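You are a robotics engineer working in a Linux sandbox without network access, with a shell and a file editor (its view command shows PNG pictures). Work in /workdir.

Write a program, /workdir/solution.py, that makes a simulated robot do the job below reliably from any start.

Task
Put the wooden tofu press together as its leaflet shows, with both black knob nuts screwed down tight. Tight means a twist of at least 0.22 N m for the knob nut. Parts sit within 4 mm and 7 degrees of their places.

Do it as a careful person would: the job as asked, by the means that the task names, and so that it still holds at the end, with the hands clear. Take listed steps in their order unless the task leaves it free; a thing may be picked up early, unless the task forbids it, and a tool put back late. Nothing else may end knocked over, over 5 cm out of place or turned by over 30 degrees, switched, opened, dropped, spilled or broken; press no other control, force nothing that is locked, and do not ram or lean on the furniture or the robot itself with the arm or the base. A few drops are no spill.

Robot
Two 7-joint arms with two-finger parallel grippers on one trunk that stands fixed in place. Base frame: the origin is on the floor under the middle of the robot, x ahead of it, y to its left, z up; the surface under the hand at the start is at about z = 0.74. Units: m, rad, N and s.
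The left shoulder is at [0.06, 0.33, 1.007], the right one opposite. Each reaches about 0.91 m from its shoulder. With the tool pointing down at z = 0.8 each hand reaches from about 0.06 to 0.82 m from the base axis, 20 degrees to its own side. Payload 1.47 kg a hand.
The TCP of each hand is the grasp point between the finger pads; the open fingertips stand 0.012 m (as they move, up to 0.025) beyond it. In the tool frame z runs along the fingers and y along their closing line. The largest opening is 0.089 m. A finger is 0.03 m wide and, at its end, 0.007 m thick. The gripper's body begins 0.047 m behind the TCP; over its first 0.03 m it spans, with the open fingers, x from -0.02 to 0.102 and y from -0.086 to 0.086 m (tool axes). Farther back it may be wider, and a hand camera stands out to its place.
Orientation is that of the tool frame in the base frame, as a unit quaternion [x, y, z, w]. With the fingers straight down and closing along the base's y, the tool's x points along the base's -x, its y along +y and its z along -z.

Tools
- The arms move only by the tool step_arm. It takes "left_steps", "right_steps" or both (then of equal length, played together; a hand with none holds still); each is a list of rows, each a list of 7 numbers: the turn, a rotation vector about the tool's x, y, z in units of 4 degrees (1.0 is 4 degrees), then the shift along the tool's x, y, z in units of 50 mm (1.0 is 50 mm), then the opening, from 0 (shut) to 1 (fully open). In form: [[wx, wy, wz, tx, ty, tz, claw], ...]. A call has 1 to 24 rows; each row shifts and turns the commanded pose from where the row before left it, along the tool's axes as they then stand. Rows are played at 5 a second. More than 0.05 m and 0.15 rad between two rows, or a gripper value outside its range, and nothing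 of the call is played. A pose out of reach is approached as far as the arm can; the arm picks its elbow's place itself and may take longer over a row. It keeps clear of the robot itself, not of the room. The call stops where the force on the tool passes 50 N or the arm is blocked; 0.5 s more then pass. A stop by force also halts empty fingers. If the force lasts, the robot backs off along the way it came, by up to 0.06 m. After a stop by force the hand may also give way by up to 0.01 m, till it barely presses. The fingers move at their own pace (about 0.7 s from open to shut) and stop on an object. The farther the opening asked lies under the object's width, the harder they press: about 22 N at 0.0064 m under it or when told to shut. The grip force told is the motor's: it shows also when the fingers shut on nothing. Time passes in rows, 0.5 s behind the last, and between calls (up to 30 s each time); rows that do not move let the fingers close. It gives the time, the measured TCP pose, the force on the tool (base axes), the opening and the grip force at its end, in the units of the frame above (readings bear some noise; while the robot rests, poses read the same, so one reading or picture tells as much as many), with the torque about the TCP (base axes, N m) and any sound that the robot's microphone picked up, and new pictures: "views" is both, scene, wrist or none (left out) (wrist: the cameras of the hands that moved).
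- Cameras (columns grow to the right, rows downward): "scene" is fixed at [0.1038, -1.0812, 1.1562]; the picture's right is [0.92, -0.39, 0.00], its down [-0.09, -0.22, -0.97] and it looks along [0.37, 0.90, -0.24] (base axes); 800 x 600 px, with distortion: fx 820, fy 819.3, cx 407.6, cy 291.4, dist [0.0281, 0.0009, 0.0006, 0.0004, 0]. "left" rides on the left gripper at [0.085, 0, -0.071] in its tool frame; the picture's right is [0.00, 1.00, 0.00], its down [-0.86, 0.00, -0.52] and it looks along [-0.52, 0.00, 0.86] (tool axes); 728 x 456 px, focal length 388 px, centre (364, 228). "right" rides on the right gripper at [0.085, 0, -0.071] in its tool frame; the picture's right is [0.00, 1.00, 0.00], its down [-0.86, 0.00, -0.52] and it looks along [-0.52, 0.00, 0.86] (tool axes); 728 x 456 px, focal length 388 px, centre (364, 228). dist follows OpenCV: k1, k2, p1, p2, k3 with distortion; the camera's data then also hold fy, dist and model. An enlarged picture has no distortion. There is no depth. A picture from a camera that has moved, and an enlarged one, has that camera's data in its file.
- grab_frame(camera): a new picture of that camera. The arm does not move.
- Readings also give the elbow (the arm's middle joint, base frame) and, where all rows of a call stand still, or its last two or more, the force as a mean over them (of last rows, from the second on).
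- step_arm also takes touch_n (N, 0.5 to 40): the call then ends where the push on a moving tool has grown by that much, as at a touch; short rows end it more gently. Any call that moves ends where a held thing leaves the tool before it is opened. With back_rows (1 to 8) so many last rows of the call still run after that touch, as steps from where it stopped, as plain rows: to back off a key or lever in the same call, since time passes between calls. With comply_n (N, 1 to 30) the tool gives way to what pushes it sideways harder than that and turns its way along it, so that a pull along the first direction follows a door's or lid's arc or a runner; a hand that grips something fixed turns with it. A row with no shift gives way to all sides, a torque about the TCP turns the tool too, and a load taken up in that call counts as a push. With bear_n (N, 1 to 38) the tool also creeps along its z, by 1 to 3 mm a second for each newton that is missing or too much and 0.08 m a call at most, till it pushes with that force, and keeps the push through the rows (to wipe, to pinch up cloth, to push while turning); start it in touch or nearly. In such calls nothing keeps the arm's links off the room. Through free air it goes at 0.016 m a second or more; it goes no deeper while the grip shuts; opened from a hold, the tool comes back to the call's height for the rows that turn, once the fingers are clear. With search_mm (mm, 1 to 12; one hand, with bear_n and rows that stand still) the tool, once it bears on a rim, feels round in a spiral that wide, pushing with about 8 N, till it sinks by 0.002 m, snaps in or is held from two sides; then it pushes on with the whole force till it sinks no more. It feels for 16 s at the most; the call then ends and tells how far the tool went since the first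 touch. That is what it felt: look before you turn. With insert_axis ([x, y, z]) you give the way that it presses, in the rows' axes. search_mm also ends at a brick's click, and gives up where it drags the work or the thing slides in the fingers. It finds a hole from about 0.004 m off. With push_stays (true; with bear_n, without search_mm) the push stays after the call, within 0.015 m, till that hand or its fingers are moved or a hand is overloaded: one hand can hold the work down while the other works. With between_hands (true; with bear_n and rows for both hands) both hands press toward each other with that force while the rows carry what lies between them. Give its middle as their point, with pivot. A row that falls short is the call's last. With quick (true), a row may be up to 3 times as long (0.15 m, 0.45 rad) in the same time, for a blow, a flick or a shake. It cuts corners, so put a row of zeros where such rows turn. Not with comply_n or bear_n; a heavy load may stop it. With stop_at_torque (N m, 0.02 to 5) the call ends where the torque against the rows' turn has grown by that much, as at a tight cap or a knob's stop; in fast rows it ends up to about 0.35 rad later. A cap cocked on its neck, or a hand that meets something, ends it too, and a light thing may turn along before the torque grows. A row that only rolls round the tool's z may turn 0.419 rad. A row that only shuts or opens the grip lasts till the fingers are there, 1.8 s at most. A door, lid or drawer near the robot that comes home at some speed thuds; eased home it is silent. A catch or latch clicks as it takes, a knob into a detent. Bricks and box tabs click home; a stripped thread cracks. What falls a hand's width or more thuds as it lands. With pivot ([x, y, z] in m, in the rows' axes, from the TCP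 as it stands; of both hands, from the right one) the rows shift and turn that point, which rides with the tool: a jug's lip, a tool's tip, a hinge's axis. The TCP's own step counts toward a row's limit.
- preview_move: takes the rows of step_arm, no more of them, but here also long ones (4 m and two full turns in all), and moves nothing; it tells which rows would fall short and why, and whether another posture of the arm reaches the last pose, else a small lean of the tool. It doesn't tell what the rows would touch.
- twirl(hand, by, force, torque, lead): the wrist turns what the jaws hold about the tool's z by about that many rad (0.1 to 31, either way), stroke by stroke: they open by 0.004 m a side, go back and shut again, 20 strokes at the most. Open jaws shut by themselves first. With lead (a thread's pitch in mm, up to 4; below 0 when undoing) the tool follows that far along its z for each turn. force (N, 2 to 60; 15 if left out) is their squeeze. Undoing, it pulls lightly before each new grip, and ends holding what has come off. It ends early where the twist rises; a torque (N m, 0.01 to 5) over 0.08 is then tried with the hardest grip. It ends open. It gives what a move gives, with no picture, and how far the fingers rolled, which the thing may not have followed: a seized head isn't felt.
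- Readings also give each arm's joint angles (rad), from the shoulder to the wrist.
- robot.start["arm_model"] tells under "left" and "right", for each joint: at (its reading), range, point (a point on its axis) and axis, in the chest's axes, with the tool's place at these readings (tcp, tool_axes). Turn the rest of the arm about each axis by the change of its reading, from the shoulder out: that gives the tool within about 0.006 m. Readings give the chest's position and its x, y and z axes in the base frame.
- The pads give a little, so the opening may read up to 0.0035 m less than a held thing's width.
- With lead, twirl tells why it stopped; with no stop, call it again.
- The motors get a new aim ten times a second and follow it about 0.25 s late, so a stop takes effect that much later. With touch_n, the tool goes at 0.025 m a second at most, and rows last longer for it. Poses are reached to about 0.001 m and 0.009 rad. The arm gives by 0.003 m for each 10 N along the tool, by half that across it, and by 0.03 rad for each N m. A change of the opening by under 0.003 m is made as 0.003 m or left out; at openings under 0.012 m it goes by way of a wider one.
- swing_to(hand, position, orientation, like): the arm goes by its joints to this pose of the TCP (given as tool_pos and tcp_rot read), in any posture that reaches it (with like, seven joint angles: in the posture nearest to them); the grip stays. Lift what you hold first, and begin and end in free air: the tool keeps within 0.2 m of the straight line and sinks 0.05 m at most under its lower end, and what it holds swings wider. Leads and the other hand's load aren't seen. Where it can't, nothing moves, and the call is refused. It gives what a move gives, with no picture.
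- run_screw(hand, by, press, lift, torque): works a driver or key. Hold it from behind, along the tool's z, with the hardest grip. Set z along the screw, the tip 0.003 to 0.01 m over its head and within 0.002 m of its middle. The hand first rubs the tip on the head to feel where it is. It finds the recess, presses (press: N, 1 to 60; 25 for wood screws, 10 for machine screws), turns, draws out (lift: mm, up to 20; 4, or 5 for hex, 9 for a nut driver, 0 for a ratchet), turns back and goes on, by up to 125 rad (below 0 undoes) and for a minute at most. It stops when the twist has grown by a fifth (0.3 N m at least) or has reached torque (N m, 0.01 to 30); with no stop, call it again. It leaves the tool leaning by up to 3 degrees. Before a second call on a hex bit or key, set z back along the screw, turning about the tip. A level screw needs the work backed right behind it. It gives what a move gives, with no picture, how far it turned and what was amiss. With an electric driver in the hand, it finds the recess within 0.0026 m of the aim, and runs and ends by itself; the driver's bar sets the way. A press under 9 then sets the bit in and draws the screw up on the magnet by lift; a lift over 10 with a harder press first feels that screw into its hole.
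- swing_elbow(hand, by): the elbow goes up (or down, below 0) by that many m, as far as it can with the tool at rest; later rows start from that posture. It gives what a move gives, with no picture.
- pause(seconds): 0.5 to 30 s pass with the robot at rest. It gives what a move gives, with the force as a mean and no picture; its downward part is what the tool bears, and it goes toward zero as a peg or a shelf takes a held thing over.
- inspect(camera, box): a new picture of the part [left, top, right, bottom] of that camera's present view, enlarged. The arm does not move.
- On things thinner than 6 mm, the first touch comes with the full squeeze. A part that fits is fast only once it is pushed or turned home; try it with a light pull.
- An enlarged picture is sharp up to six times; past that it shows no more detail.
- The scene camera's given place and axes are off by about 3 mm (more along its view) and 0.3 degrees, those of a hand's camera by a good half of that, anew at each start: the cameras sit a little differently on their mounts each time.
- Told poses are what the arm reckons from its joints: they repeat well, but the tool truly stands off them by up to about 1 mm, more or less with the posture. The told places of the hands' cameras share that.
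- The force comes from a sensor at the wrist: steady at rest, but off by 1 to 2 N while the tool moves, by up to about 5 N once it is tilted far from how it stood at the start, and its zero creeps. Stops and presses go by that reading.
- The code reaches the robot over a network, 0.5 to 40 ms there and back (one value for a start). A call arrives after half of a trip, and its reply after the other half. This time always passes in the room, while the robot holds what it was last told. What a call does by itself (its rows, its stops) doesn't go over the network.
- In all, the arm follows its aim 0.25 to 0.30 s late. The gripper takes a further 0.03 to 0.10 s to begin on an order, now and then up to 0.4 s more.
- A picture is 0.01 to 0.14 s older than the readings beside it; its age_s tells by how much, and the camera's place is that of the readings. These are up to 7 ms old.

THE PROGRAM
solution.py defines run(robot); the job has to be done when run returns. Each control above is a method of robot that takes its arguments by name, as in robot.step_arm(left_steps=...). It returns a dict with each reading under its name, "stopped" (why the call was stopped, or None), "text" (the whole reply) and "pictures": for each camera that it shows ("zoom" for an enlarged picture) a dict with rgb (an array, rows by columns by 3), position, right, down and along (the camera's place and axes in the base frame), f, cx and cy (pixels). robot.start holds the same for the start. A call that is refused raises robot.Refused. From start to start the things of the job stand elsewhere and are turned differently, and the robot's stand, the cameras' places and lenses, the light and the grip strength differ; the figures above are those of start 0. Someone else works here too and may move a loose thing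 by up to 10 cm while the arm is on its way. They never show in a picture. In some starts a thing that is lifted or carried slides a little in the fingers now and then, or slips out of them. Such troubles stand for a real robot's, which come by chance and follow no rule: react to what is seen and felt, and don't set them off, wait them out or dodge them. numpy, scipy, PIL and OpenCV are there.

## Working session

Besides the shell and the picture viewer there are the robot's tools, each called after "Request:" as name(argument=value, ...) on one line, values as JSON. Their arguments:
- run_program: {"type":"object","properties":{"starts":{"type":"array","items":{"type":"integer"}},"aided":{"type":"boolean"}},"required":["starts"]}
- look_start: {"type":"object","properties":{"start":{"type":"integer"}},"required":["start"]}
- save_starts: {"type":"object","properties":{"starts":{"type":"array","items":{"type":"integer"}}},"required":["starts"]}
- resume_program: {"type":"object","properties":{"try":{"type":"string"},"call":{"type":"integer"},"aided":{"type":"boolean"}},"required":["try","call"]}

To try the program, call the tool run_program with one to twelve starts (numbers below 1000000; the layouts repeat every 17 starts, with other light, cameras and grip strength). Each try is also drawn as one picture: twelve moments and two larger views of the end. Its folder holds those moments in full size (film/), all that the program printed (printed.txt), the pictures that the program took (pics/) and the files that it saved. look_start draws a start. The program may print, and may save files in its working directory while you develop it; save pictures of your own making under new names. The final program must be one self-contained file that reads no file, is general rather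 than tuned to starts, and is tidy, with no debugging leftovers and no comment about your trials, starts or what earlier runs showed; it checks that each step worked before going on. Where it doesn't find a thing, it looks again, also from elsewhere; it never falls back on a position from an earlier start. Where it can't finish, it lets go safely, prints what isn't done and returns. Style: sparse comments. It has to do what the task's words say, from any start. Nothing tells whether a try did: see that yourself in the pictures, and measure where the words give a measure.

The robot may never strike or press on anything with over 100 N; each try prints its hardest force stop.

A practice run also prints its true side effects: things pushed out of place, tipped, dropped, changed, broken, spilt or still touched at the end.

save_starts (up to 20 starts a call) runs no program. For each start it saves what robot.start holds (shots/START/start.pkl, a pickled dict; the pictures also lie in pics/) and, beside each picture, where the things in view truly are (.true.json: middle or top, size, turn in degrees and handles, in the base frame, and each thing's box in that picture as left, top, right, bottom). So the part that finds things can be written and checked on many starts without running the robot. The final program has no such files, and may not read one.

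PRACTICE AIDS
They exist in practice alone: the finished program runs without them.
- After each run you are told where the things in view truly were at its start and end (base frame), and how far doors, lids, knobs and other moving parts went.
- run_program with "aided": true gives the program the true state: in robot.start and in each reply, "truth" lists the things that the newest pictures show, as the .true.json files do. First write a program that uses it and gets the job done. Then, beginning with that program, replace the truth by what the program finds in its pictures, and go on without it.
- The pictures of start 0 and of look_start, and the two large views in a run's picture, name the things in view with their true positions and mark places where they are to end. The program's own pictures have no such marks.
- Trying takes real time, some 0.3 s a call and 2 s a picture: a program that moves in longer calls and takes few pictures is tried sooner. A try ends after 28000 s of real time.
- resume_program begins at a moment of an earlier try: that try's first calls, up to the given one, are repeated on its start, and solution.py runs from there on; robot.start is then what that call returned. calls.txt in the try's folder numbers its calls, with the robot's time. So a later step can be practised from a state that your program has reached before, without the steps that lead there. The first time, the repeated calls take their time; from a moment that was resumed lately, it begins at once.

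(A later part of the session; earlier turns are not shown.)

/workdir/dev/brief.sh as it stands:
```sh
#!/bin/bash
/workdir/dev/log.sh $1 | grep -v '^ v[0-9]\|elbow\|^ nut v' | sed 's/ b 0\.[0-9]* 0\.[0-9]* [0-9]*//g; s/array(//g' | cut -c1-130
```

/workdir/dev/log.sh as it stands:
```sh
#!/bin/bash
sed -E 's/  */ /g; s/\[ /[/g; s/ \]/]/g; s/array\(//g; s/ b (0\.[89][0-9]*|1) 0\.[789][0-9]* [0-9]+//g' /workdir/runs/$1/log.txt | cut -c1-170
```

Request:
run_program(starts=[80,81,82,83,84,85,86,87,88,89,90,91])

```text
start 80: the program ran to its end; ended at 1458 s after 796 calls; force stops 0; side effects: none; picture: runs/068_start80/film.png
truly, at the start (base frame, m): tofu press base middle [0.647, 0.065, 0.811], turned -83.0 degrees; ribbed drain board middle [0.477, 0.359, 0.749], turned -60.0 degrees; grooved side board middle [0.676, 0.316, 0.779], turned -99.0 degrees; end board middle [0.621, 0.274, 0.774], turned -99.0 degrees; grooved side board middle [0.723, 0.308, 0.779], turned -99.0 degrees; end board middle [0.636, 0.373, 0.774], turned -99.0 degrees; pressing lid middle [0.55, -0.232, 0.767], turned -77.0 degrees; round pressing block middle [0.652, -0.307, 0.753], turned 79.0 degrees; stop sleeve middle [0.653, -0.142, 0.79], turned 109.0 degrees; stop sleeve middle [0.673, -0.202, 0.79], turned 109.0 degrees; cross bar middle [0.483, 0.126, 0.749], turned 117.0 degrees; knob nut middle [0.749, -0.298, 0.749], turned -41.0 degrees; knob nut middle [0.433, -0.208, 0.749], turned 179.0 degrees; baked mooncake middle [0.527, -0.395, 0.761], turned -100.0 degrees; silver divider middle [0.567, 0.585, 0.784], turned -90.0 degrees; green tea mooncake middle [0.617, -0.395, 0.761], turned -75.0 degrees
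truly, at the end (base frame, m): tofu press base middle [0.645, 0.069, 0.811], turned -85.0 degrees; grooved side board middle [0.609, 0.066, 0.785], turned 95.0 degrees; end board middle [0.65, 0.004, 0.79], turned 5.0 degrees; grooved side board middle [0.681, 0.072, 0.785], turned -85.0 degrees; end board middle [0.639, 0.134, 0.79], turned 5.0 degrees; pressing lid middle [0.645, 0.069, 0.804], turned -85.0 degrees; round pressing block middle [0.644, 0.069, 0.831], turned -171.0 degrees; stop sleeve middle [0.636, 0.173, 0.804], turned 84.0 degrees; stop sleeve middle [0.654, -0.036, 0.804], turned 128.0 degrees; cross bar middle [0.645, 0.07, 0.854], turned -85.0 degrees; knob nut middle [0.654, -0.035, 0.872], turned -102.0 degrees; knob nut middle [0.636, 0.174, 0.872], turned 168.0 degrees; red gift box left front ear middle [0.451, -0.557, 0.741], turned to -0.0 degrees (shut 90.0, open 0.0); silver divider middle [0.567, 0.585, 0.784], turned -90.0 degrees; silver divider middle [0.602, 0.585, 0.784], turned -90.0 degrees; red gift box front wall middle [0.45, -0.67, 0.741], turned to 0.0 degrees (shut 90.0, open 0.0)
truly, parts that move: red gift box left front ear turns from 90 (shut) to 0 (open) degrees: -0 at the start, -0 to -0 on the way, -0 at the end; red gift box front wall turns from 90 (shut) to 0 (open) degrees: 0 at the start, 0 to 0 on the way, 0 at the end; red gift box left wall top turns from 90 (shut) to 0 (open) degrees: 0 at the start, 0 to 0 on the way, 0 at the end
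The press is together and both knob nuts are tight.

start 81: the program ran to its end; ended at 1440 s after 731 calls; force stops 0; side effects: none; picture: runs/068_start81/film.png
truly, at the start (base frame, m): tofu press base middle [0.596, 0.055, 0.811], turned -101.0 degrees; ribbed drain board middle [0.472, 0.346, 0.749], turned 167.0 degrees; grooved side board middle [0.65, 0.306, 0.779], turned -101.0 degrees; end board middle [0.593, 0.266, 0.774], turned -101.0 degrees; grooved side board middle [0.697, 0.296, 0.779], turned -101.0 degrees; end board middle [0.613, 0.364, 0.774], turned -101.0 degrees; pressing lid middle [0.47, -0.187, 0.767], turned -152.0 degrees; round pressing block middle [0.873, -0.106, 0.753], turned -142.0 degrees; stop sleeve middle [0.627, -0.17, 0.79], turned 98.0 degrees; stop sleeve middle [0.636, -0.234, 0.79], turned 98.0 degrees; cross bar middle [0.473, 0.07, 0.749], turned -91.0 degrees; knob nut middle [0.476, -0.095, 0.749], turned -176.0 degrees; knob nut middle [0.432, -0.341, 0.749], turned 70.0 degrees; silver divider middle [0.567, 0.585, 0.784], turned -90.0 degrees; silver divider middle [0.602, 0.585, 0.784], turned -90.0 degrees; baked mooncake middle [0.527, -0.395, 0.761], turned -100.0 degrees
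truly, at the end (base frame, m): tofu press base middle [0.59, 0.063, 0.811], turned -103.0 degrees; grooved side board middle [0.625, 0.054, 0.785], turned -103.0 degrees; end board middle [0.576, -0.002, 0.79], turned -13.0 degrees; grooved side board middle [0.554, 0.07, 0.785], turned 77.0 degrees; end board middle [0.604, 0.125, 0.79], turned -13.0 degrees; pressing lid middle [0.59, 0.062, 0.804], turned 77.0 degrees; round pressing block middle [0.59, 0.062, 0.831], turned 161.0 degrees; stop sleeve middle [0.614, 0.165, 0.804], turned -141.0 degrees; stop sleeve middle [0.566, -0.04, 0.804], turned 115.0 degrees; cross bar middle [0.589, 0.063, 0.854], turned -103.0 degrees; knob nut middle [0.613, 0.165, 0.872], turned 147.0 degrees; knob nut middle [0.566, -0.04, 0.872], turned 177.0 degrees; silver divider middle [0.567, 0.585, 0.784], turned -90.0 degrees; silver divider middle [0.602, 0.585, 0.784], turned -90.0 degrees; red gift box left wall top middle [0.535, -0.52, 0.741], turned to 0.0 degrees (shut 90.0, open 0.0); red gift box left outer wall middle [0.535, -0.551, 0.741], turned to -0.0 degrees (shut 90.0, open 0.0)
truly, parts that move: red gift box left wall top turns from 90 (shut) to 0 (open) degrees: 0 at the start, 0 to 0 on the way, 0 at the end; red gift box left outer wall turns from 90 (shut) to 0 (open) degrees: -0 at the start, -0 to -0 on the way, -0 at the end; red gift box left inner wall turns from 90 (shut) to 0 (open) degrees: 0 at the start, 0 to 0 on the way, 0 at the end
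The press is together and both knob nuts are tight.

start 82: the program ran to its end; ended at 1370 s after 752 calls; force stops 0; side effects: none; picture: runs/068_start82/film.png
truly, at the start (base frame, m): tofu press base middle [0.642, -0.077, 0.811], turned -176.0 degrees; ribbed drain board middle [0.447, 0.26, 0.749], turned 97.0 degrees; grooved side board middle [0.609, 0.172, 0.779], turned -101.0 degrees; end board middle [0.552, 0.132, 0.774], turned -101.0 degrees; grooved side board middle [0.656, 0.163, 0.779], turned -101.0 degrees; end board middle [0.571, 0.231, 0.774], turned -101.0 degrees; pressing lid middle [0.474, -0.304, 0.767], turned -44.0 degrees; round pressing block middle [0.489, -0.194, 0.753], turned -69.0 degrees; stop sleeve middle [0.736, -0.211, 0.79], turned 92.0 degrees; stop sleeve middle [0.737, -0.274, 0.79], turned 92.0 degrees; cross bar middle [0.477, 0.005, 0.749], turned -89.0 degrees; knob nut middle [0.403, -0.024, 0.749], turned -13.0 degrees; knob nut middle [0.729, -0.386, 0.749], turned -118.0 degrees; baked mooncake middle [0.527, -0.445, 0.761], turned -100.0 degrees; cooling board middle [0.572, -0.445, 0.745], turned -90.0 degrees; green tea mooncake middle [0.617, -0.445, 0.761], turned -75.0 degrees
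truly, at the end (base frame, m): tofu press base middle [0.631, -0.078, 0.811], turned 180.0 degrees; ribbed drain board middle [0.631, -0.078, 0.768], turned 180.0 degrees; grooved side board middle [0.631, -0.042, 0.785], turned 0.0 degrees; end board middle [0.696, -0.079, 0.79], turned -90.0 degrees; grooved side board middle [0.631, -0.115, 0.785], turned 180.0 degrees; end board middle [0.567, -0.078, 0.79], turned -90.0 degrees; pressing lid middle [0.631, -0.079, 0.804], turned 0.0 degrees; round pressing block middle [0.632, -0.079, 0.831], turned -75.0 degrees; stop sleeve middle [0.526, -0.078, 0.804], turned 46.0 degrees; stop sleeve middle [0.735, -0.079, 0.804], turned 110.0 degrees; cross bar middle [0.631, -0.078, 0.854], turned 180.0 degrees; knob nut middle [0.736, -0.079, 0.872], turned -120.0 degrees; knob nut middle [0.526, -0.078, 0.872], turned -169.0 degrees; silver divider middle [0.567, 0.535, 0.784], turned -90.0 degrees; baked mooncake middle [0.527, -0.445, 0.761], turned -100.0 degrees; silver divider middle [0.602, 0.535, 0.784], turned -90.0 degrees
The press is together and both knob nuts are tight.

start 83: the program ran to its end; ended at 1399 s after 735 calls; force stops 0; side effects: none; picture: runs/068_start83/film.png
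truly, at the start (base frame, m): tofu press base middle [0.666, 0.112, 0.811], turned -81.0 degrees; ribbed drain board middle [0.479, 0.377, 0.749], turned 89.0 degrees; grooved side board middle [0.659, 0.368, 0.779], turned -98.0 degrees; end board middle [0.605, 0.325, 0.774], turned -98.0 degrees; grooved side board middle [0.707, 0.361, 0.779], turned -98.0 degrees; end board middle [0.618, 0.424, 0.774], turned -98.0 degrees; pressing lid middle [0.545, -0.145, 0.767], turned -24.0 degrees; round pressing block middle [0.775, -0.153, 0.753], turned 12.0 degrees; stop sleeve middle [0.662, -0.103, 0.79], turned 103.0 degrees; stop sleeve middle [0.677, -0.165, 0.79], turned 103.0 degrees; cross bar middle [0.467, 0.161, 0.749], turned -90.0 degrees; knob nut middle [0.477, -0.25, 0.749], turned 145.0 degrees; knob nut middle [0.539, 0.004, 0.749], turned -74.0 degrees; baked mooncake middle [0.527, -0.345, 0.761], turned -100.0 degrees; green peg stand middle [0.67, -0.134, 0.755], turned -77.0 degrees; cooling board middle [0.572, -0.345, 0.745], turned -90.0 degrees
truly, at the end (base frame, m): tofu press base middle [0.664, 0.122, 0.811], turned -82.0 degrees; grooved side board middle [0.7, 0.127, 0.785], turned -82.0 degrees; end board middle [0.673, 0.059, 0.79], turned 8.0 degrees; grooved side board middle [0.629, 0.118, 0.785], turned 98.0 degrees; end board middle [0.656, 0.186, 0.79], turned -172.0 degrees; pressing lid middle [0.665, 0.122, 0.804], turned 98.0 degrees; round pressing block middle [0.665, 0.122, 0.831], turned 20.0 degrees; stop sleeve middle [0.651, 0.226, 0.804], turned 50.0 degrees; stop sleeve middle [0.678, 0.018, 0.804], turned 126.0 degrees; cross bar middle [0.665, 0.122, 0.854], turned -83.0 degrees; knob nut middle [0.678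, 0.018, 0.872], turned -178.0 degrees; knob nut middle [0.65, 0.226, 0.872], turned -88.0 degrees; silver divider middle [0.567, 0.635, 0.784], turned -90.0 degrees; silver divider middle [0.602, 0.635, 0.784], turned -90.0 degrees; red gift box left inner wall middle [0.535, -0.44, 0.741], turned to 0.0 degrees (shut 90.0, open 0.0); copper divider middle [0.637, 0.635, 0.784], turned -90.0 degrees
truly, parts that move: red gift box left inner wall turns from 90 (shut) to 0 (open) degrees: 0 at the start, 0 to 0 on the way, 0 at the end
The press is together and both knob nuts are tight.

start 84: the program ran to its end; ended at 1732 s after 916 calls; force stops 0; side effects: none; picture: runs/068_start84/film.png
truly, at the start (base frame, m): tofu press base middle [0.703, 0.044, 0.811], turned -112.0 degrees; ribbed drain board middle [0.604, 0.28, 0.749], turned 130.0 degrees; grooved side board middle [0.75, 0.303, 0.779], turned -92.0 degrees; end board middle [0.7, 0.255, 0.774], turned -92.0 degrees; grooved side board middle [0.798, 0.301, 0.779], turned -92.0 degrees; end board middle [0.704, 0.355, 0.774], turned -92.0 degrees; pressing lid middle [0.548, -0.188, 0.767], turned -4.0 degrees; round pressing block middle [0.48, 0.122, 0.753], turned 31.0 degrees; stop sleeve middle [0.697, -0.148, 0.79], turned 59.0 degrees; stop sleeve middle [0.664, -0.203, 0.79], turned 59.0 degrees; cross bar middle [0.552, 0.04, 0.749], turned -88.0 degrees; knob nut middle [0.568, -0.297, 0.749], turned -27.0 degrees; knob nut middle [0.806, -0.193, 0.749], turned -89.0 degrees; silver divider middle [0.617, 0.585, 0.784], turned -90.0 degrees; silver divider middle [0.652, 0.585, 0.784], turned -90.0 degrees; copper divider middle [0.687, 0.585, 0.784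], turned -90.0 degrees
truly, at the end (base frame, m): tofu press base middle [0.691, 0.05, 0.811], turned -111.0 degrees; grooved side board middle [0.657, 0.063, 0.785], turned 69.0 degrees; end board middle [0.667, -0.011, 0.79], turned 159.0 degrees; grooved side board middle [0.724, 0.036, 0.785], turned -111.0 degrees; end board middle [0.714, 0.11, 0.79], turned 159.0 degrees; pressing lid middle [0.691, 0.05, 0.804], turned 68.0 degrees; round pressing block middle [0.69, 0.05, 0.831], turned 114.0 degrees; stop sleeve middle [0.728, 0.148, 0.804], turned 23.0 degrees; stop sleeve middle [0.653, -0.047, 0.804], turned 83.0 degrees; cross bar middle [0.692, 0.05, 0.854], turned 69.0 degrees; knob nut middle [0.653, -0.048, 0.872], turned -87.0 degrees; knob nut middle [0.729, 0.148, 0.872], turned -72.0 degrees; silver divider middle [0.617, 0.585, 0.784], turned -90.0 degrees; silver divider middle [0.652, 0.585, 0.784], turned -90.0 degrees; baked mooncake middle [0.577, -0.395, 0.761], turned -100.0 degrees
Trouble: the fingers met something above the drain board
The press is together and both knob nuts are tight.

start 85: the program ran to its end; ended at 1651 s after 833 calls; force stops 0; side effects: none; picture: runs/068_start85/film.png
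truly, at the start (base frame, m): tofu press base middle [0.653, 0.032, 0.811], turned -106.0 degrees; ribbed drain board middle [0.516, 0.245, 0.749], turned 66.0 degrees; grooved side board middle [0.676, 0.3, 0.779], turned -70.0 degrees; end board middle [0.647, 0.237, 0.774], turned -70.0 degrees; grooved side board middle [0.721, 0.316, 0.779], turned -70.0 degrees; end board middle [0.614, 0.331, 0.774], turned -70.0 degrees; pressing lid middle [0.472, -0.18, 0.767], turned -95.0 degrees; round pressing block middle [0.476, -0.294, 0.753], turned 168.0 degrees; stop sleeve middle [0.618, -0.157, 0.79], turned 101.0 degrees; stop sleeve middle [0.629, -0.22, 0.79], turned 101.0 degrees; cross bar middle [0.498, 0.018, 0.749], turned -90.0 degrees; knob nut middle [0.701, -0.196, 0.749], turned 103.0 degrees; knob nut middle [0.541, -0.197, 0.749], turned -5.0 degrees; green drying rack middle [0.676, 0.3, 0.751], turned -70.0 degrees; green peg stand middle [0.623, -0.188, 0.755], turned -79.0 degrees; baked mooncake middle [0.527, -0.395, 0.761], turned -100.0 degrees
truly, at the end (base frame, m): tofu press base middle [0.648, 0.035, 0.811], turned -106.0 degrees; grooved side board middle [0.683, 0.024, 0.785], turned -106.0 degrees; end board middle [0.666, 0.097, 0.79], turned -16.0 degrees; grooved side board middle [0.614, 0.045, 0.785], turned 74.0 degrees; end board middle [0.63, -0.028, 0.79], turned -16.0 degrees; pressing lid middle [0.649, 0.035, 0.804], turned -106.0 degrees; round pressing block middle [0.65, 0.036, 0.831], turned -58.0 degrees; stop sleeve middle [0.678, 0.136, 0.804], turned 69.0 degrees; stop sleeve middle [0.619, -0.065, 0.804], turned 102.0 degrees; cross bar middle [0.649, 0.036, 0.854], turned 74.0 degrees; knob nut middle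 [0.619, -0.066, 0.872], turned -96.0 degrees; knob nut middle [0.678, 0.136, 0.872], turned -64.0 degrees; silver divider middle [0.567, 0.585, 0.784], turned -90.0 degrees; red gift box left front ear middle [0.452, -0.557, 0.741], turned to -0.0 degrees (shut 90.0, open 0.0); silver divider middle [0.602, 0.585, 0.784], turned -90.0 degrees; red gift box front wall middle [0.451, -0.67, 0.741], turned to 0.0 degrees (shut 90.0, open 0.0)
truly, parts that move: red gift box left front ear turns from 90 (shut) to 0 (open) degrees: -0 at the start, -0 to -0 on the way, -0 at the end; red gift box front wall turns from 90 (shut) to 0 (open) degrees: 0 at the start, 0 to 0 on the way, 0 at the end; red gift box left outer wall turns from 90 (shut) to 0 (open) degrees: -0 at the start, -0 to -0 on the way, -0 at the end
Trouble: the knob nut slipped out of the fingers
The press is together and both knob nuts are tight.

start 86: the program ran to its end; ended at 1563 s after 847 calls; force stops 0; side effects: none; picture: runs/068_start86/film.png
truly, at the start (base frame, m): tofu press base middle [0.639, -0.02, 0.811], turned -98.0 degrees; ribbed drain board middle [0.494, 0.194, 0.749], turned 8.0 degrees; grooved side board middle [0.696, 0.242, 0.779], turned -91.0 degrees; end board middle [0.648, 0.192, 0.774], turned -91.0 degrees; grooved side board middle [0.744, 0.241, 0.779], turned -91.0 degrees; end board middle [0.649, 0.292, 0.774], turned -91.0 degrees; pressing lid middle [0.567, -0.313, 0.767], turned 35.0 degrees; round pressing block middle [0.604, -0.215, 0.753], turned 154.0 degrees; stop sleeve middle [0.689, -0.211, 0.79], turned 90.0 degrees; stop sleeve middle [0.688, -0.275, 0.79], turned 90.0 degrees; cross bar middle [0.509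, -0.094, 0.749], turned -93.0 degrees; knob nut middle [0.798, -0.282, 0.749], turned 123.0 degrees; knob nut middle [0.434, -0.019, 0.749], turned -68.0 degrees; silver divider middle [0.567, 0.535, 0.784], turned -90.0 degrees; silver divider middle [0.602, 0.535, 0.784], turned -90.0 degrees; copper divider middle [0.637, 0.535, 0.784], turned -90.0 degrees
truly, at the end (base frame, m): tofu press base middle [0.63, -0.018, 0.811], turned -103.0 degrees; grooved side board middle [0.595, -0.01, 0.785], turned 77.0 degrees; end board middle [0.646, 0.044, 0.79], turned -13.0 degrees; grooved side board middle [0.665, -0.027, 0.785], turned -103.0 degrees; end board middle [0.615, -0.082, 0.79], turned 167.0 degrees; pressing lid middle [0.631, -0.018, 0.804], turned 77.0 degrees; round pressing block middle [0.63, -0.018, 0.831], turned 21.0 degrees; stop sleeve middle [0.606, -0.12, 0.804], turned 103.0 degrees; stop sleeve middle [0.653, 0.084, 0.804], turned 121.0 degrees; cross bar middle [0.63, -0.018, 0.854], turned 77.0 degrees; knob nut middle [0.606, -0.12, 0.872], turned 148.0 degrees; knob nut middle [0.654, 0.084, 0.872], turned -97.0 degrees; silver divider middle [0.567, 0.535, 0.784], turned -90.0 degrees; red gift box left front ear middle [0.452, -0.607, 0.741], turned to -0.0 degrees (shut 90.0, open 0.0); silver divider middle [0.602, 0.535, 0.784], turned -90.0 degrees; baked mooncake middle [0.527, -0.445, 0.761], turned -100.0 degrees
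truly, parts that move: red gift box left front ear turns from 90 (shut) to 0 (open) degrees: -0 at the start, -0 to -0 on the way, -0 at the end; red gift box left inner wall turns from 90 (shut) to 0 (open) degrees: 0 at the start, 0 to 0 on the way, 0 at the end
The press is together and both knob nuts are tight.

start 87: the program ran to its end; ended at 2007 s after 1301 calls; force stops 0; side effects: none; picture: runs/068_start87/film.png
truly, at the start (base frame, m): tofu press base middle [0.652, 0.057, 0.811], turned -92.0 degrees; ribbed drain board middle [0.487, 0.345, 0.749], turned 19.0 degrees; grooved side board middle [0.67, 0.302, 0.779], turned -88.0 degrees; end board middle [0.623, 0.251, 0.774], turned -88.0 degrees; grooved side board middle [0.718, 0.303, 0.779], turned -88.0 degrees; end board middle [0.621, 0.351, 0.774], turned -88.0 degrees; pressing lid middle [0.441, -0.071, 0.767], turned 100.0 degrees; round pressing block middle [0.437, 0.112, 0.753], turned 47.0 degrees; stop sleeve middle [0.678, -0.183, 0.79], turned 100.0 degrees; stop sleeve middle [0.688, -0.246, 0.79], turned 100.0 degrees; cross bar middle [0.519, 0.094, 0.749], turned 92.0 degrees; knob nut middle [0.537, -0.077, 0.749], turned 102.0 degrees; knob nut middle [0.519, -0.274, 0.749], turned -23.0 degrees; baked mooncake middle [0.527, -0.395, 0.761], turned -100.0 degrees; green peg stand middle [0.683, -0.214, 0.755], turned -80.0 degrees; cooling board middle [0.572, -0.395, 0.745], turned -90.0 degrees
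truly, at the end (base frame, m): tofu press base middle [0.643, 0.055, 0.811], turned -97.0 degrees; grooved side board middle [0.679, 0.051, 0.785], turned -97.0 degrees; end board middle [0.636, -0.01, 0.79], turned -6.0 degrees; grooved side board middle [0.607, 0.059, 0.785], turned 83.0 degrees; end board middle [0.651, 0.119, 0.79], turned 173.0 degrees; pressing lid middle [0.644, 0.054, 0.804], turned 83.0 degrees; round pressing block middle [0.645, 0.054, 0.831], turned 86.0 degrees; stop sleeve middle [0.631, -0.049, 0.804], turned 77.0 degrees; stop sleeve middle [0.654, 0.16, 0.804], turned 107.0 degrees; cross bar middle [0.643, 0.056, 0.854], turned 83.0 degrees; knob nut middle [0.655, 0.16, 0.872], turned 126.0 degrees; knob nut middle [0.631, -0.049, 0.872], turned 96.0 degrees; silver divider middle [0.567, 0.585, 0.784], turned -90.0 degrees; red gift box left front ear middle [0.452, -0.557, 0.741], turned to -0.0 degrees (shut 90.0, open 0.0); silver divider middle [0.602, 0.585, 0.784], turned -90.0 degrees; red gift box front wall middle [0.451, -0.67, 0.741], turned to 0.0 degrees (shut 90.0, open 0.0)
truly, parts that move: red gift box left front ear turns from 90 (shut) to 0 (open) degrees: -0 at the start, -0 to -0 on the way, -0 at the end; red gift box front wall turns from 90 (shut) to 0 (open) degrees: 0 at the start, 0 to 0 on the way, 0 at the end; red gift box left wall top turns from 90 (shut) to 0 (open) degrees: 0 at the start, 0 to 0 on the way, 0 at the end
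Trouble: the knob nut did not get tight
The press is together and both knob nuts are tight.

start 88: the program ran to its end; ended at 1511 s after 797 calls; force stops 0; side effects: none; picture: runs/068_start88/film.png
truly, at the start (base frame, m): tofu press base middle [0.605, 0.114, 0.811], turned -97.0 degrees; ribbed drain board middle [0.461, 0.398, 0.749], turned 61.0 degrees; grooved side board middle [0.6, 0.366, 0.779], turned -86.0 degrees; end board middle [0.556, 0.313, 0.774], turned -86.0 degrees; grooved side board middle [0.648, 0.369, 0.779], turned -86.0 degrees; end board middle [0.549, 0.412, 0.774], turned -86.0 degrees; pressing lid middle [0.469, -0.173, 0.767], turned -77.0 degrees; round pressing block middle [0.445, 0.147, 0.753], turned -111.0 degrees; stop sleeve middle [0.599, -0.151, 0.79], turned 66.0 degrees; stop sleeve middle [0.573, -0.209, 0.79], turned 66.0 degrees; cross bar middle [0.387, 0.087, 0.749], turned -88.0 degrees; knob nut middle [0.649, -0.068, 0.749], turned -119.0 degrees; knob nut middle [0.75, -0.102, 0.749], turned -86.0 degrees; green peg stand middle [0.586, -0.18, 0.755], turned -114.0 degrees; baked mooncake middle [0.477, -0.345, 0.761], turned -100.0 degrees; cooling board middle [0.522, -0.345, 0.745], turned -90.0 degrees
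truly, at the end (base frame, m): tofu press base middle [0.6, 0.119, 0.811], turned -98.0 degrees; grooved side board middle [0.636, 0.114, 0.785], turned -97.0 degrees; end board middle [0.591, 0.054, 0.79], turned -8.0 degrees; grooved side board middle [0.564, 0.123, 0.785], turned 82.0 degrees; end board middle [0.609, 0.183, 0.79], turned -7.0 degrees; pressing lid middle [0.601, 0.119, 0.804], turned -98.0 degrees; round pressing block middle [0.601, 0.118, 0.831], turned 167.0 degrees; stop sleeve middle [0.614, 0.223, 0.804], turned 43.0 degrees; stop sleeve middle [0.586, 0.015, 0.804], turned 80.0 degrees; cross bar middle [0.601, 0.119, 0.854], turned 82.0 degrees; knob nut middle [0.614, 0.223, 0.872], turned 122.0 degrees; knob nut middle [0.586, 0.015, 0.872], turned -57.0 degrees; silver divider middle [0.517, 0.635, 0.784], turned -90.0 degrees; silver divider middle [0.552, 0.635, 0.784], turned -90.0 degrees; red gift box left outer wall middle [0.485, -0.501, 0.741], turned to -0.0 degrees (shut 90.0, open 0.0); red gift box left wall top middle [0.485, -0.47, 0.741], turned to 0.0 degrees (shut 90.0, open 0.0)
truly, parts that move: red gift box left front ear turns from 90 (shut) to 0 (open) degrees: -0 at the start, -0 to -0 on the way, -0 at the end; red gift box front wall turns from 90 (shut) to 0 (open) degrees: 0 at the start, 0 to 0 on the way, 0 at the end; red gift box left outer wall turns from 90 (shut) to 0 (open) degrees: -0 at the start, -0 to -0 on the way, -0 at the end; red gift box left wall top turns from 90 (shut) to 0 (open) degrees: 0 at the start, 0 to 0 on the way, 0 at the end
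Trouble: the lid is not where it was seen
The press is together and both knob nuts are tight.

start 89: the program ran to its end; ended at 1880 s after 915 calls; force stops 0; side effects: none; picture: runs/068_start89/film.png
truly, at the start (base frame, m): tofu press base middle [0.671, 0.068, 0.811], turned -87.0 degrees; ribbed drain board middle [0.803, 0.355, 0.749], turned -62.0 degrees; grooved side board middle [0.602, 0.316, 0.779], turned -83.0 degrees; end board middle [0.561, 0.26, 0.774], turned -83.0 degrees; grooved side board middle [0.649, 0.322, 0.779], turned -83.0 degrees; end board middle [0.548, 0.36, 0.774], turned -83.0 degrees; pressing lid middle [0.508, -0.265, 0.767], turned -177.0 degrees; round pressing block middle [0.59, -0.145, 0.753], turned 90.0 degrees; stop sleeve middle [0.712, -0.179, 0.79], turned 86.0 degrees; stop sleeve middle [0.708, -0.243, 0.79], turned 86.0 degrees; cross bar middle [0.47, 0.012, 0.749], turned -98.0 degrees; knob nut middle [0.644, -0.313, 0.749], turned 162.0 degrees; knob nut middle [0.555, 0.099, 0.749], turned 154.0 degrees; baked mooncake middle [0.527, -0.395, 0.761], turned -100.0 degrees; green drying rack middle [0.602, 0.316, 0.751], turned -83.0 degrees; cooling board middle [0.572, -0.395, 0.745], turned -90.0 degrees
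truly, at the end (base frame, m): tofu press base middle [0.665, 0.069, 0.811], turned -88.0 degrees; grooved side board middle [0.629, 0.067, 0.785], turned 92.0 degrees; end board middle [0.662, 0.133, 0.79], turned 2.0 degrees; grooved side board middle [0.701, 0.069, 0.785], turned -88.0 degrees; end board middle [0.667, 0.003, 0.79], turned -178.0 degrees; pressing lid middle [0.665, 0.068, 0.804], turned 92.0 degrees; round pressing block middle [0.664, 0.067, 0.831], turned 62.0 degrees; stop sleeve middle [0.669, -0.036, 0.804], turned 88.0 degrees; stop sleeve middle [0.661, 0.174, 0.804], turned 88.0 degrees; cross bar middle [0.665, 0.068, 0.854], turned 92.0 degrees; knob nut middle [0.668, -0.036, 0.872], turned 116.0 degrees; knob nut middle [0.661, 0.173, 0.872], turned 161.0 degrees; silver divider middle [0.567, 0.585, 0.784], turned -90.0 degrees; red gift box left front ear middle [0.452, -0.557, 0.741], turned to -0.0 degrees (shut 90.0, open 0.0); silver divider middle [0.602, 0.585, 0.784], turned -90.0 degrees; red gift box front wall middle [0.451, -0.67, 0.741], turned to 0.0 degrees (shut 90.0, open 0.0)
truly, parts that move: red gift box left front ear turns from 90 (shut) to 0 (open) degrees: -0 at the start, -0 to -0 on the way, -0 at the end; red gift box front wall turns from 90 (shut) to 0 (open) degrees: 0 at the start, 0 to 0 on the way, 0 at the end; red gift box left wall top turns from 90 (shut) to 0 (open) degrees: 0 at the start, 0 to 0 on the way, 0 at the end
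Trouble: the fingers met something above the drain board
Trouble: the drain board lay where neither hand could take it
The press is together and both knob nuts are tight.

start 90: the program ran to its end; ended at 1566 s after 803 calls; force stops 0; side effects: none; picture: runs/068_start90/film.png
truly, at the start (base frame, m): tofu press base middle [0.63, 0.091, 0.811], turned -88.0 degrees; ribbed drain board middle [0.444, 0.366, 0.749], turned 101.0 degrees; grooved side board middle [0.646, 0.342, 0.779], turned -92.0 degrees; end board middle [0.596, 0.294, 0.774], turned -92.0 degrees; grooved side board middle [0.694, 0.34, 0.779], turned -92.0 degrees; end board middle [0.599, 0.394, 0.774], turned -92.0 degrees; pressing lid middle [0.497, -0.122, 0.767], turned -2.0 degrees; round pressing block middle [0.74, -0.019, 0.753], turned -119.0 degrees; stop sleeve middle [0.675, -0.113, 0.79], turned 105.0 degrees; stop sleeve middle [0.691, -0.175, 0.79], turned 105.0 degrees; cross bar middle [0.461, 0.145, 0.749], turned 58.0 degrees; knob nut middle [0.471, -0.031, 0.749], turned -9.0 degrees; knob nut middle [0.448, -0.25, 0.749], turned 37.0 degrees; baked mooncake middle [0.527, -0.345, 0.761], turned -100.0 degrees; cooling board middle [0.572, -0.345, 0.745], turned -90.0 degrees; green tea mooncake middle [0.617, -0.345, 0.761], turned -75.0 degrees
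truly, at the end (base frame, m): tofu press base middle [0.623, 0.093, 0.811], turned -89.0 degrees; grooved side board middle [0.587, 0.092, 0.785], turned 91.0 degrees; end board middle [0.623, 0.027, 0.79], turned 1.0 degrees; grooved side board middle [0.659, 0.093, 0.785], turned -89.0 degrees; end board middle [0.622, 0.158, 0.79], turned -179.0 degrees; pressing lid middle [0.623, 0.093, 0.804], turned 91.0 degrees; round pressing block middle [0.623, 0.093, 0.831], turned -119.0 degrees; stop sleeve middle [0.622, 0.198, 0.804], turned -149.0 degrees; stop sleeve middle [0.624, -0.012, 0.804], turned 121.0 degrees; cross bar middle [0.623, 0.093, 0.854], turned 91.0 degrees; knob nut middle [0.621, 0.198, 0.872], turned 2.0 degrees; knob nut middle [0.624, -0.012, 0.872], turned 1.0 degrees; red gift box left front ear middle [0.451, -0.507, 0.741], turned to -0.0 degrees (shut 90.0, open 0.0); silver divider middle [0.567, 0.635, 0.784], turned -90.0 degrees; red gift box front wall middle [0.451, -0.62, 0.741], turned to 0.0 degrees (shut 90.0, open 0.0); silver divider middle [0.602, 0.635, 0.784], turned -90.0 degrees
truly, parts that move: red gift box left front ear turns from 90 (shut) to 0 (open) degrees: -0 at the start, -0 to -0 on the way, -0 at the end; red gift box front wall turns from 90 (shut) to 0 (open) degrees: 0 at the start, 0 to 0 on the way, 0 at the end; red gift box left inner wall turns from 90 (shut) to 0 (open) degrees: 0 at the start, 0 to 0 on the way, 0 at the end; red gift box left outer wall turns from 90 (shut) to 0 (open) degrees: -0 at the start, -0 to -0 on the way, -0 at the end
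Trouble: the fingers did not close on the knob nut
The press is together and both knob nuts are tight.

start 91: the program ran to its end; ended at 1714 s after 955 calls; force stops 0; side effects: none; picture: runs/068_start91/film.png
truly, at the start (base frame, m): tofu press base middle [0.721, 0.112, 0.811], turned 111.0 degrees; ribbed drain board middle [0.496, 0.374, 0.749], turned 69.0 degrees; grooved side board middle [0.692, 0.355, 0.779], turned -90.0 degrees; end board middle [0.644, 0.305, 0.774], turned -90.0 degrees; grooved side board middle [0.74, 0.355, 0.779], turned -90.0 degrees; end board middle [0.644, 0.405, 0.774], turned -90.0 degrees; pressing lid middle [0.564, 0.056, 0.767], turned 98.0 degrees; round pressing block middle [0.864, -0.149, 0.753], turned 35.0 degrees; stop sleeve middle [0.723, -0.133, 0.79], turned 100.0 degrees; stop sleeve middle [0.735, -0.196, 0.79], turned 100.0 degrees; cross bar middle [0.473, 0.135, 0.749], turned -101.0 degrees; knob nut middle [0.592, -0.068, 0.749], turned 12.0 degrees; knob nut middle [0.524, -0.062, 0.749], turned 73.0 degrees; baked mooncake middle [0.577, -0.345, 0.761], turned -100.0 degrees; cooling board middle [0.622, -0.345, 0.745], turned -90.0 degrees; green tea mooncake middle [0.667, -0.345, 0.761], turned -75.0 degrees
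truly, at the end (base frame, m): tofu press base middle [0.719, 0.114, 0.811], turned 109.0 degrees; grooved side board middle [0.754, 0.125, 0.785], turned -71.0 degrees; end board middle [0.741, 0.052, 0.79], turned 19.0 degrees; grooved side board middle [0.685, 0.101, 0.785], turned 109.0 degrees; end board middle [0.7, 0.174, 0.79], turned -161.0 degrees; pressing lid middle [0.721, 0.113, 0.804], turned 109.0 degrees; round pressing block middle [0.722, 0.113, 0.831], turned 39.0 degrees; stop sleeve middle [0.686, 0.212, 0.804], turned 60.0 degrees; stop sleeve middle [0.752, 0.014, 0.804], turned 135.0 degrees; cross bar middle [0.719, 0.113, 0.854], turned -71.0 degrees; knob nut middle [0.753, 0.014, 0.872], turned 51.0 degrees; knob nut middle [0.686, 0.213, 0.872], turned 47.0 degrees; silver divider middle [0.617, 0.635, 0.784], turned -90.0 degrees; silver divider middle [0.652, 0.635, 0.784], turned -90.0 degrees
The press is together and both knob nuts are tight.
```

```bash
cd /workdir; for s in 84 89 90; do echo == $s; dev/brief.sh 068_start$s | grep -B3 -A12 "^Trouble" | grep -v "spots" | head -40; done; echo == 87; dev/log.sh 068_start87 | grep -n "strokes\|^ nut v\|Trouble\|IN knob" | awk 'NR<=8 || /Trouble|strokes|IN/ || (NR%6==0)' | cut -c1-150
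```

```text
== 84
@104
PLAN drain board [602.71 278.74 749.] 0 left cost 4.0 tilt 0 lean 0 tip [22. 0. 11.]
 refined v15 drain board 0.92 [0.07 -0.95 0.23]
Trouble: the fingers met something above the drain board h 0.7 h 0.85
 located v23 drain board 1.03 ([591., 332., 749.]), [0., -0., 1.]))
@169
PLAN drain board [591.08 332.05 749.] 0 left cost 4.0 tilt 0 lean 0 tip [22. 0. 11.]
 refined v24 drain board 0.9 [0.63 0.12 -0.08] gap 0.0512 F28.3
 IN drai0 v27 0.96 n356 [-0.2 -0.2 -1.3] [-0.1 0.3 0.1]
@202
PLAN side board [750.65 302.73 779.] 1 left cost 1.3 tilt 10 lean 0 tip [14. 0. 38.]
 refined v28 side board 0.99 [-0. 1.38 0.32] gap 0.0121 F28.1 side 0.83 [1.3 -1.7 -0.7]
 IN side1 v31 0.99 n129 [0.4 0.2 0.1] [0.1 0.1 0.2]
@235
PLAN side board [798.5 300.86 779.] aside left cost 6.9 tilt 0 lean -7 tip [-14. 0. 30.]
== 89
@86
PLAN drain board [801.2 354.66 749.] 0 left cost 6.3 tilt 15 lean 0 tip [6. 0. 11.]
 refined v13 drain board 0.96 [-0.07 -1.07 -0.15]
Trouble: the fingers met something above the drain board h 0.62 h 0.9
 located v21 drain board 1.02 ([860., 333., 749.]), [-0., -0., 1.]))
@153
PLAN drain board [860.23 332.62 749.] aside None
 drag left [851.1, 331.4, 783.0] 30.0 [-80.0, 0.0, 0.0]
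Trouble: the drain board lay where neither hand could take it h 0.74 h 0.86
 located v29 drain board 1.04 ([785., 332., 749.]), [-0., -0., 1.]))
@218
PLAN drain board [784.72 332.07 749.] 0 left cost 6.9 tilt 10 lean 0 tip [14. 0. 11.]
 refined v30 drain board 0.96 [-0.09 0.84 -0.08] gap 0.0508 F28.0 side 0.83 [0.8 0.5 -1.1]
 IN drai0 v33 0.95 n356 [-0.4 -0.1 -1.2] [-0.1 0.2 -0.1]
@249
PLAN side board [600.89 316.21 779.] 1 left cost 0.7 tilt 10 lean 0 tip [14. 0. 38.]
 refined v34 side board 0.99 [0.92 -0.15 0.19] gap 0.0121 F28.2 side 0.78 [2.4 -0.9 -2.3]
 landed 7.4 [-1.0, 0.1, 1.4] [-49.1, 13.0, 0.0] 2.7 down 0.9
 IN side1 v37 0.98 n133 [0.1 0.2 0.9] [-0.1 -0.1 -0.]
@286
== 90
@438
PLAN knob nut [471.61 -31.39 752.] 1 left cost 3.1 tilt 0 lean 0 tip [0. 0. 5.]
 refined v57 knob nut 0.88 [-0.16 1.02 0.2]
Trouble: the fingers did not close on the knob nut h 0.78 h 0.91
 located v65 knob nut 0.87 ([464., 26., 752.]), [0., 0., 1.]))
@511
PLAN knob nut [464.12 25.68 752.] 1 left cost 3.1 tilt 0 lean 0 tip [0. 0. 5.]
 refined v66 knob nut 0.86 [-1.94 0.12 -0.08] gap 0.0329 F21.7
 IN knob1 v69 0.86 n206 [-0.4 0.2 0.5] [0.5 0.3 16.6]
@545
 strokes right 0.0 452.0 692.0
@672
 strokes left 0.0 404.6 644.6
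The press is together and both knob nuts are tight.
== 87
69: IN knob1 v56 0.91 n206 [-0.4 0.3 0.4] [1. 0.2 33.]
75: IN knob0 v60 0.84 n206 [1.2 -0.5 0.9] [-0.4 -0.2 16.7]
77: strokes left 0.0 403.7 643.7
78: nut v62 0.84 [0.5 -1.6 0.1 0.4] z130.1 t0.0 | 0.00 0 g32.7
79: nut v63 0.84 [-0.3 -0.2 0.1 -0.] z129.4 t0.6 | 0.00 0 g32.7
80: nut v64 0.87 [0.2 0.5 -0.2 -0.] z128.4 t1.3 | 0.00 0 g32.7
81: nut v65 0.88 [-0.6 -0.8 -0. -0.3] z127.6 t2.0 | 0.00 0 g32.7
82: nut v66 0.86 [-0.3 0. -0. 0.3] z126.7 t2.6 | 0.00 0 g32.7
86: nut v70 0.87 [-0.1 0.5 0.3 -0.2] z123.7 t5.3 | 0.00 0 g32.7
90: strokes right 0.0 73.9 313.9
93: nut v76 0.86 [0.1 0.3 -0.4 -0.2] z128.2 t1.3 | 0.00 0 g32.7
99: nut v82 0.85 [0.1 0.1 -0.1 -0.3] z123.3 t5.3 | 0.00 0 g32.7
105: nut v88 0.85 [0.1 -0.2 0.1 1.8] z123.0 t6.1 | 0.00 slip 43 g32.7
111: nut v94 0.90 [-0.1 0.1 -0. 1.6] z122.7 t6.2 | 0.00 slip 50 g32.7
117: nut v100 0.90 [0.5 0. 0.2 1.4] z122.6 t6.2 | 0.00 slip 44 g32.7
123: nut v106 0.89 [-0.2 -0.1 -0. 1.7] z122.6 t6.3 | 0.00 slip 49 g32.7
129: nut v112 0.86 [-0.1 -0.1 0.1 1.8] z122.6 t6.3 | 0.00 slip 46 g32.7
135: nut v118 0.91 [0.1 -0.3 0.1 1.8] z122.7 t6.3 | 0.00 slip 51 g32.7
141: nut v124 0.91 [0. -0.3 -0.1 1.8] z122.4 t6.4 | 0.00 slip 32 g32.7
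147: nut v130 0.90 [-0.4 -0.6 -0.1 1.7] z122.5 t6.4 | 0.00 slip 47 g32.7
153: nut v136 0.90 [-0.2 0. 0.1 1.9] z122.7 t6.5 | 0.00 slip 35 g32.7
159: nut v142 0.90 [0.2 0.2 0.2 2.1] z122.7 t6.5 | 0.00 slip 54 g32.7
161: IN knob0 v144 0.86 n193 [0.8 0.8 -6.] [-0.3 -0.1 33.]
162:Trouble: the knob nut did not get tight b 0.75 0.75 580 h 0.82 h 0.87 b 0.74 0.78 194
164: strokes right 0.0 78.9 318.9
166: nut v152 0.88 [0.1 0.4 -0.5 2.2] z122.4 t0.0 | 0.00 slip 50 g32.7
172: nut v158 0.90 [-0.2 -0.4 -0. 4.4] z122.5 t0.1 | 0.00 slip 49 g32.7
178: nut v164 0.88 [0.1 0.1 0.1 2.] z122.5 t0.1 | 0.44 slip 44 44 g32.7
```

```bash
cd /workdir; cat src/g_wrench.py
```

```text
# ---------------------------------------------------------------- screwing down

TIGHT, UTMOST = 0.27, 0.45  # the twist that a nut has to bear, and the most that it is given


class Wrench:
    """A hand that turns the knob nut at T to and fro between the angles high and low about its rod."""

    def __init__(self, T, bottom, heights, hands):
        self.T, self.bottom, self.firm = T, bottom, False
        self.hand, self.grip, self.low, self.high = best_strokes(shifted(T, (bottom - T[2, 3]) * Z), heights, hands)

    @property
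    def angle(self):
        middle = (self.low + self.high) / 2
        return middle + wrap(yaw_of(self.hand.T @ inv(self.grip.T)) - middle)

    @property
    def twist(self):
        hand = self.hand
        return (hand.torque + np.cross(hand.T[:3, 3] - self.T[:3, 3], hand.force))[2]

    def at(self, angle, sunk=0.0):
        return flat_pose(*self.T[:2, 3], angle, max(self.T[2, 3] - sunk, self.bottom)) @ self.grip.T

    def swing(self, to, step=0.13, lead=0.0, **options):
        start = self.angle
        angles = np.linspace(start, to, int(abs(to - start) / step) + 2)[1:]
        return self.hand.play([self.at(angle, lead * (start - angle)) for angle in angles], **options)

    def turn(self, to, step, **options):
        start, lead = self.angle, THREAD_PITCH * MM / (2 * np.pi)
        stopped = self.swing(to, step, lead, **options)
        self.T = self.T @ flat_pose(0, 0, self.angle - start, lead * (self.angle - start))
        return stopped

    def stroke(self):
        """Grips, turns and lets go. Gives the twist that the nut bore twice running, and whether the fingers slid."""
        hand, free = self.hand, self.twist
        holds = hand.close_on(self.grip.width)
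        gap, twists, borne = hand.gap, [], 0
        while holds and self.angle > self.low + 2 * DEG and borne < UTMOST and len(twists) < 60:
            if self.firm:
                self.turn(self.angle - 3 * DEG, 1.2 * DEG)
                twists.append(self.twist - free)
                borne = max(borne, min(twists[-2:]) * (len(twists) > 1))
                self.firm = len(twists) < 3 or max(twists[-3:]) > 0.08
            else:
                self.firm, twists = self.turn(self.low, 0.1, stop_at_torque=0.1) is not None, twists + [0]
            holds, gap = hand.gap < gap + 0.6 * MM, min(gap, hand.gap)
        self.log = twists, gap, hand.gap
        hand.open(self.grip.gap)
        return borne, not holds
```

```bash
cd /workdir; dev/log.sh 068_start87 | sed -n '97,108p;160,182p' | cut -c1-140; for s in 80 81 82 83 84 85 86 88 89 90 91; do echo == $s; dev/log.sh 068_start$s | grep "strokes\|^ nut v" | grep -v "| 0.00 0 g" | sed 's/^ nut v[0-9]* //; s/\[.*\] //' | cut -c1-110; done
```

```text
 nut v80 0.88 [-0.1 -0.3 0.3 0.7] z125.3 t4.0 | 0.00 0 g32.7
 nut v81 0.84 [0.4 0.5 -0.2 0.3] z124.2 t4.7 | 0.00 0 g32.7
 nut v82 0.85 [0.1 0.1 -0.1 -0.3] z123.3 t5.3 | 0.00 0 g32.7
 nut v83 0.84 [-0. 0.3 0.1 -0.] z122.6 t6.0 | 0.35 slip 0 13 17 16 21 26 29 36 35 42 g32.7
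 nut v84 0.87 [-0.5 -0.3 0.2 1.3] z122.6 t6.1 | 0.00 slip 45 g32.7
 nut v85 0.87 [-0.4 -0.1 0.2 1.6] z122.9 t6.1 | 0.00 slip 45 g32.7
 nut v86 0.88 [-0. -0.1 -0.1 0.9] z122.8 t6.1 | 0.00 slip 41 g32.7
 nut v87 0.88 [-0.2 -0.2 0.1 1.5] z122.9 t6.1 | 0.00 slip 50 g32.7
 nut v88 0.85 [0.1 -0.2 0.1 1.8] z123.0 t6.1 | 0.00 slip 43 g32.7
 nut v89 0.86 [0.1 -0.2 -0.1 1.4] z122.9 t6.1 | 0.00 slip 50 g32.7
 nut v90 0.88 [-0.2 -0.4 -0. 1.8] z122.8 t6.1 | 0.00 slip 40 g32.7
 nut v91 0.86 [0.2 0.3 -0.2 1.8] z122.7 t6.1 | 0.00 slip 47 g32.7
 nut v143 0.91 [0. -0.3 -0.2 1.7] z122.4 t6.5 | 0.00 slip 47 g32.7 b 0.76 0.94 90
 IN knob0 v144 0.86 n193 [0.8 0.8 -6.] [-0.3 -0.1 33.]
Trouble: the knob nut did not get tight b 0.75 0.75 580 h 0.82 h 0.87 b 0.74 0.78 194
@1180 b 0.74 0.8 189
 strokes right 0.0 78.9 318.9
 nut v151 0.86 [-1. -0. 0.5 4.8] z122.9 t0.0 | 0.00 slip 0 46 g32.7
 nut v152 0.88 [0.1 0.4 -0.5 2.2] z122.4 t0.0 | 0.00 slip 50 g32.7
 nut v153 0.89 [0.1 -0. 0.1 2.] z122.6 t0.0 | 0.00 slip 37 g32.7
 nut v154 0.88 [0.2 -0. 0.2 1.5] z122.8 t0.0 | 0.00 slip 50 g32.7
 nut v155 0.88 [-0.3 -0.2 -0.4 1.7] z122.4 t0.0 | 0.00 slip 42 g32.7
 nut v156 0.90 [0.3 0.2 0.1 2.2] z122.5 t0.0 | 0.00 slip 45 g32.7
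 nut v157 0.89 [0.1 0.1 0.1 1.8] z122.6 t0.0 | 0.39 slip 39 41 g32.7
 nut v158 0.90 [-0.2 -0.4 -0. 4.4] z122.5 t0.1 | 0.00 slip 49 g32.7
 nut v159 0.89 [0.2 -0.1 -0. 2.2] z122.5 t0.1 | 0.00 slip 42 g32.7
 nut v160 0.92 [-0.1 -0.2 0.1 1.4] z122.6 t0.1 | 0.00 slip 44 g32.7
 nut v161 0.90 [0.3 0.7 -0.3 2.3] z122.4 t0.1 | 0.00 slip 47 g32.7
 nut v162 0.88 [-0. 0.2 0.1 1.7] z122.4 t0.1 | 0.00 slip 46 g32.7
 nut v163 0.90 [-0.2 -0.4 -0.1 2.1] z122.4 t0.1 | 0.00 slip 49 g32.7
 nut v164 0.88 [0.1 0.1 0.1 2.] z122.5 t0.1 | 0.44 slip 44 44 g32.7
The press is together and both knob nuts are tight.
== 80
 strokes right 0.0 81.2 321.2
0.84 z122.8 t6.0 | 0.39 slip 0 7 8 0 11 16 29 25 35 41 39 44 g32.7
0.94 z123.0 t6.1 | 0.00 slip 51 g32.7
0.90 z122.8 t6.1 | 0.27 slip 27 46 g32.7
 strokes left 0.0 410.1 650.1
0.89 z123.0 t6.0 | 0.44 slip 0 10 8 11 11 16 25 28 35 37 45 44 g32.7
0.92 z123.0 t6.1 | 0.29 slip 42 29 g32.7
== 81
 strokes left 0.0 408.6 648.6
0.90 z122.9 t6.0 | 0.46 9 9 14 21 17 25 28 35 44 48 46 g32.8
0.91 z123.0 t6.1 | 0.54 39 54 58 g32.8
 strokes left 0.0 34.1 274.1
0.87 z122.8 t6.0 | 0.54 0 6 11 13 14 21 24 25 28 36 40 42 54 58 g32.8
0.87 z122.6 t6.1 | 0.47 47 63 g32.8
== 82
 strokes right 0.0 79.5 319.5
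0.87 z123.3 t6.0 | 0.46 0 6 9 11 19 16 28 30 35 41 43 49 46 g32.8
0.90 z123.1 t6.1 | 0.47 47 53 g32.8
 strokes right 15.0 137.3 257.3
0.79 z122.7 t6.0 | 0.41 slip 9 11 9 12 6 21 26 25 41 44 41 39 35 g32.8
0.81 z122.8 t6.1 | 0.37 slip 50 37 39 g32.8
== 83
 strokes left 0.0 413.9 653.9
0.93 z122.5 t6.0 | 0.46 0 14 13 18 23 26 26 35 43 42 51 46 g32.9
0.91 z122.5 t6.1 | 0.49 49 51 g32.9
 strokes left 0.0 39.1 279.1
0.86 z122.9 t6.0 | 0.45 0 8 9 8 11 15 14 22 21 31 36 46 41 44 45 56 g32.9
0.87 z122.5 t6.1 | 0.52 52 54 g32.9
== 84
 strokes right 0.0 83.2 323.2
0.90 z122.9 t6.0 | 0.46 0 9 13 10 10 18 28 28 34 37 46 35 46 52 g32.8
0.90 z122.9 t6.1 | 0.42 slip 35 58 42 g32.8
 strokes left 15.0 109.6 229.6
0.83 z122.7 t6.0 | 0.43 slip 0 10 8 21 20 32 34 35 43 54 39 46 40 g32.8
0.84 z122.7 t6.1 | 0.62 62 63 g32.8
== 85
 strokes right 0.0 74.2 314.2
0.86 z123.0 t6.0 | 0.53 0 10 11 10 16 13 18 32 36 37 42 53 54 g32.8
0.88 z122.9 t6.1 | 0.42 slip 42 43 37 g32.8
 strokes left 0.0 403.1 643.1
0.89 z123.6 t5.3 | 0.00 0 7 g32.8
0.93 z122.6 t6.0 | 0.51 11 15 16 13 26 26 31 42 40 51 56 g32.8
0.87 z122.6 t6.1 | 0.47 53 47 g32.8
== 86
 strokes left 0.0 396.9 636.9
0.91 z122.7 t6.0 | 0.50 0 8 6 9 8 10 12 18 16 19 30 35 41 33 50 52 g32.8
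0.91 z122.5 t6.1 | 0.58 59 38 66 58 g32.8
 strokes right 0.0 80.0 320.0
0.90 z122.8 t6.0 | 0.50 0 6 16 14 17 19 31 30 36 45 50 53 g32.8
0.89 z123.1 t6.1 | 0.46 46 59 g32.8
== 88
 strokes left 0.0 38.2 278.2
0.91 z123.1 t5.9 | 0.46 0 11 12 18 23 16 26 34 32 45 46 53 g32.8
0.90 z122.8 t6.2 | 0.59 45 59 64 g32.8
 strokes left 0.0 411.1 651.1
0.90 z122.7 t6.0 | 0.53 0 7 14 16 22 20 32 31 46 43 53 60 g32.8
0.91 z122.8 t6.1 | 0.62 62 63 g32.8
== 89
 strokes right 0.0 78.7 318.7
0.85 z123.0 t6.0 | 0.42 slip 0 10 8 15 17 22 23 20 38 42 47 41 58 39 36 g32.8
0.82 z123.0 t6.1 | 0.46 55 46 g32.8
 strokes left 0.0 405.3 645.3
0.88 z122.6 t6.0 | 0.50 0 9 10 7 15 16 21 29 29 32 37 40 50 53 g32.8
0.91 z122.5 t6.1 | 0.57 58 57 g32.8
== 90
 strokes right 0.0 452.0 692.0
0.86 z122.8 t6.0 | 0.38 slip 0 11 9 16 20 21 24 27 38 35 43 38 31 g32.9
0.89 z122.8 t6.1 | 0.28 slip 43 28 33 g32.9
 strokes left 0.0 404.6 644.6
0.86 z122.5 t6.0 | 0.34 slip 0 11 11 13 24 25 29 34 40 29 32 g32.9
0.85 z122.5 t6.1 | 0.46 46 46 g32.9
== 91
 strokes left 0.0 411.4 651.4
0.90 z122.8 t6.0 | 0.42 slip 0 9 10 14 21 18 26 22 39 42 47 39 33 g32.8
0.91 z122.7 t6.1 | 0.40 slip 46 40 33 g32.8
 strokes left 15.0 485.3 545.3
0.81 z123.2 t6.0 | 0.37 slip 0 5 12 16 20 9 24 22 32 38 37 34 g32.8
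0.84 z123.1 t6.1 | 0.33 slip 36 33 g32.8
```

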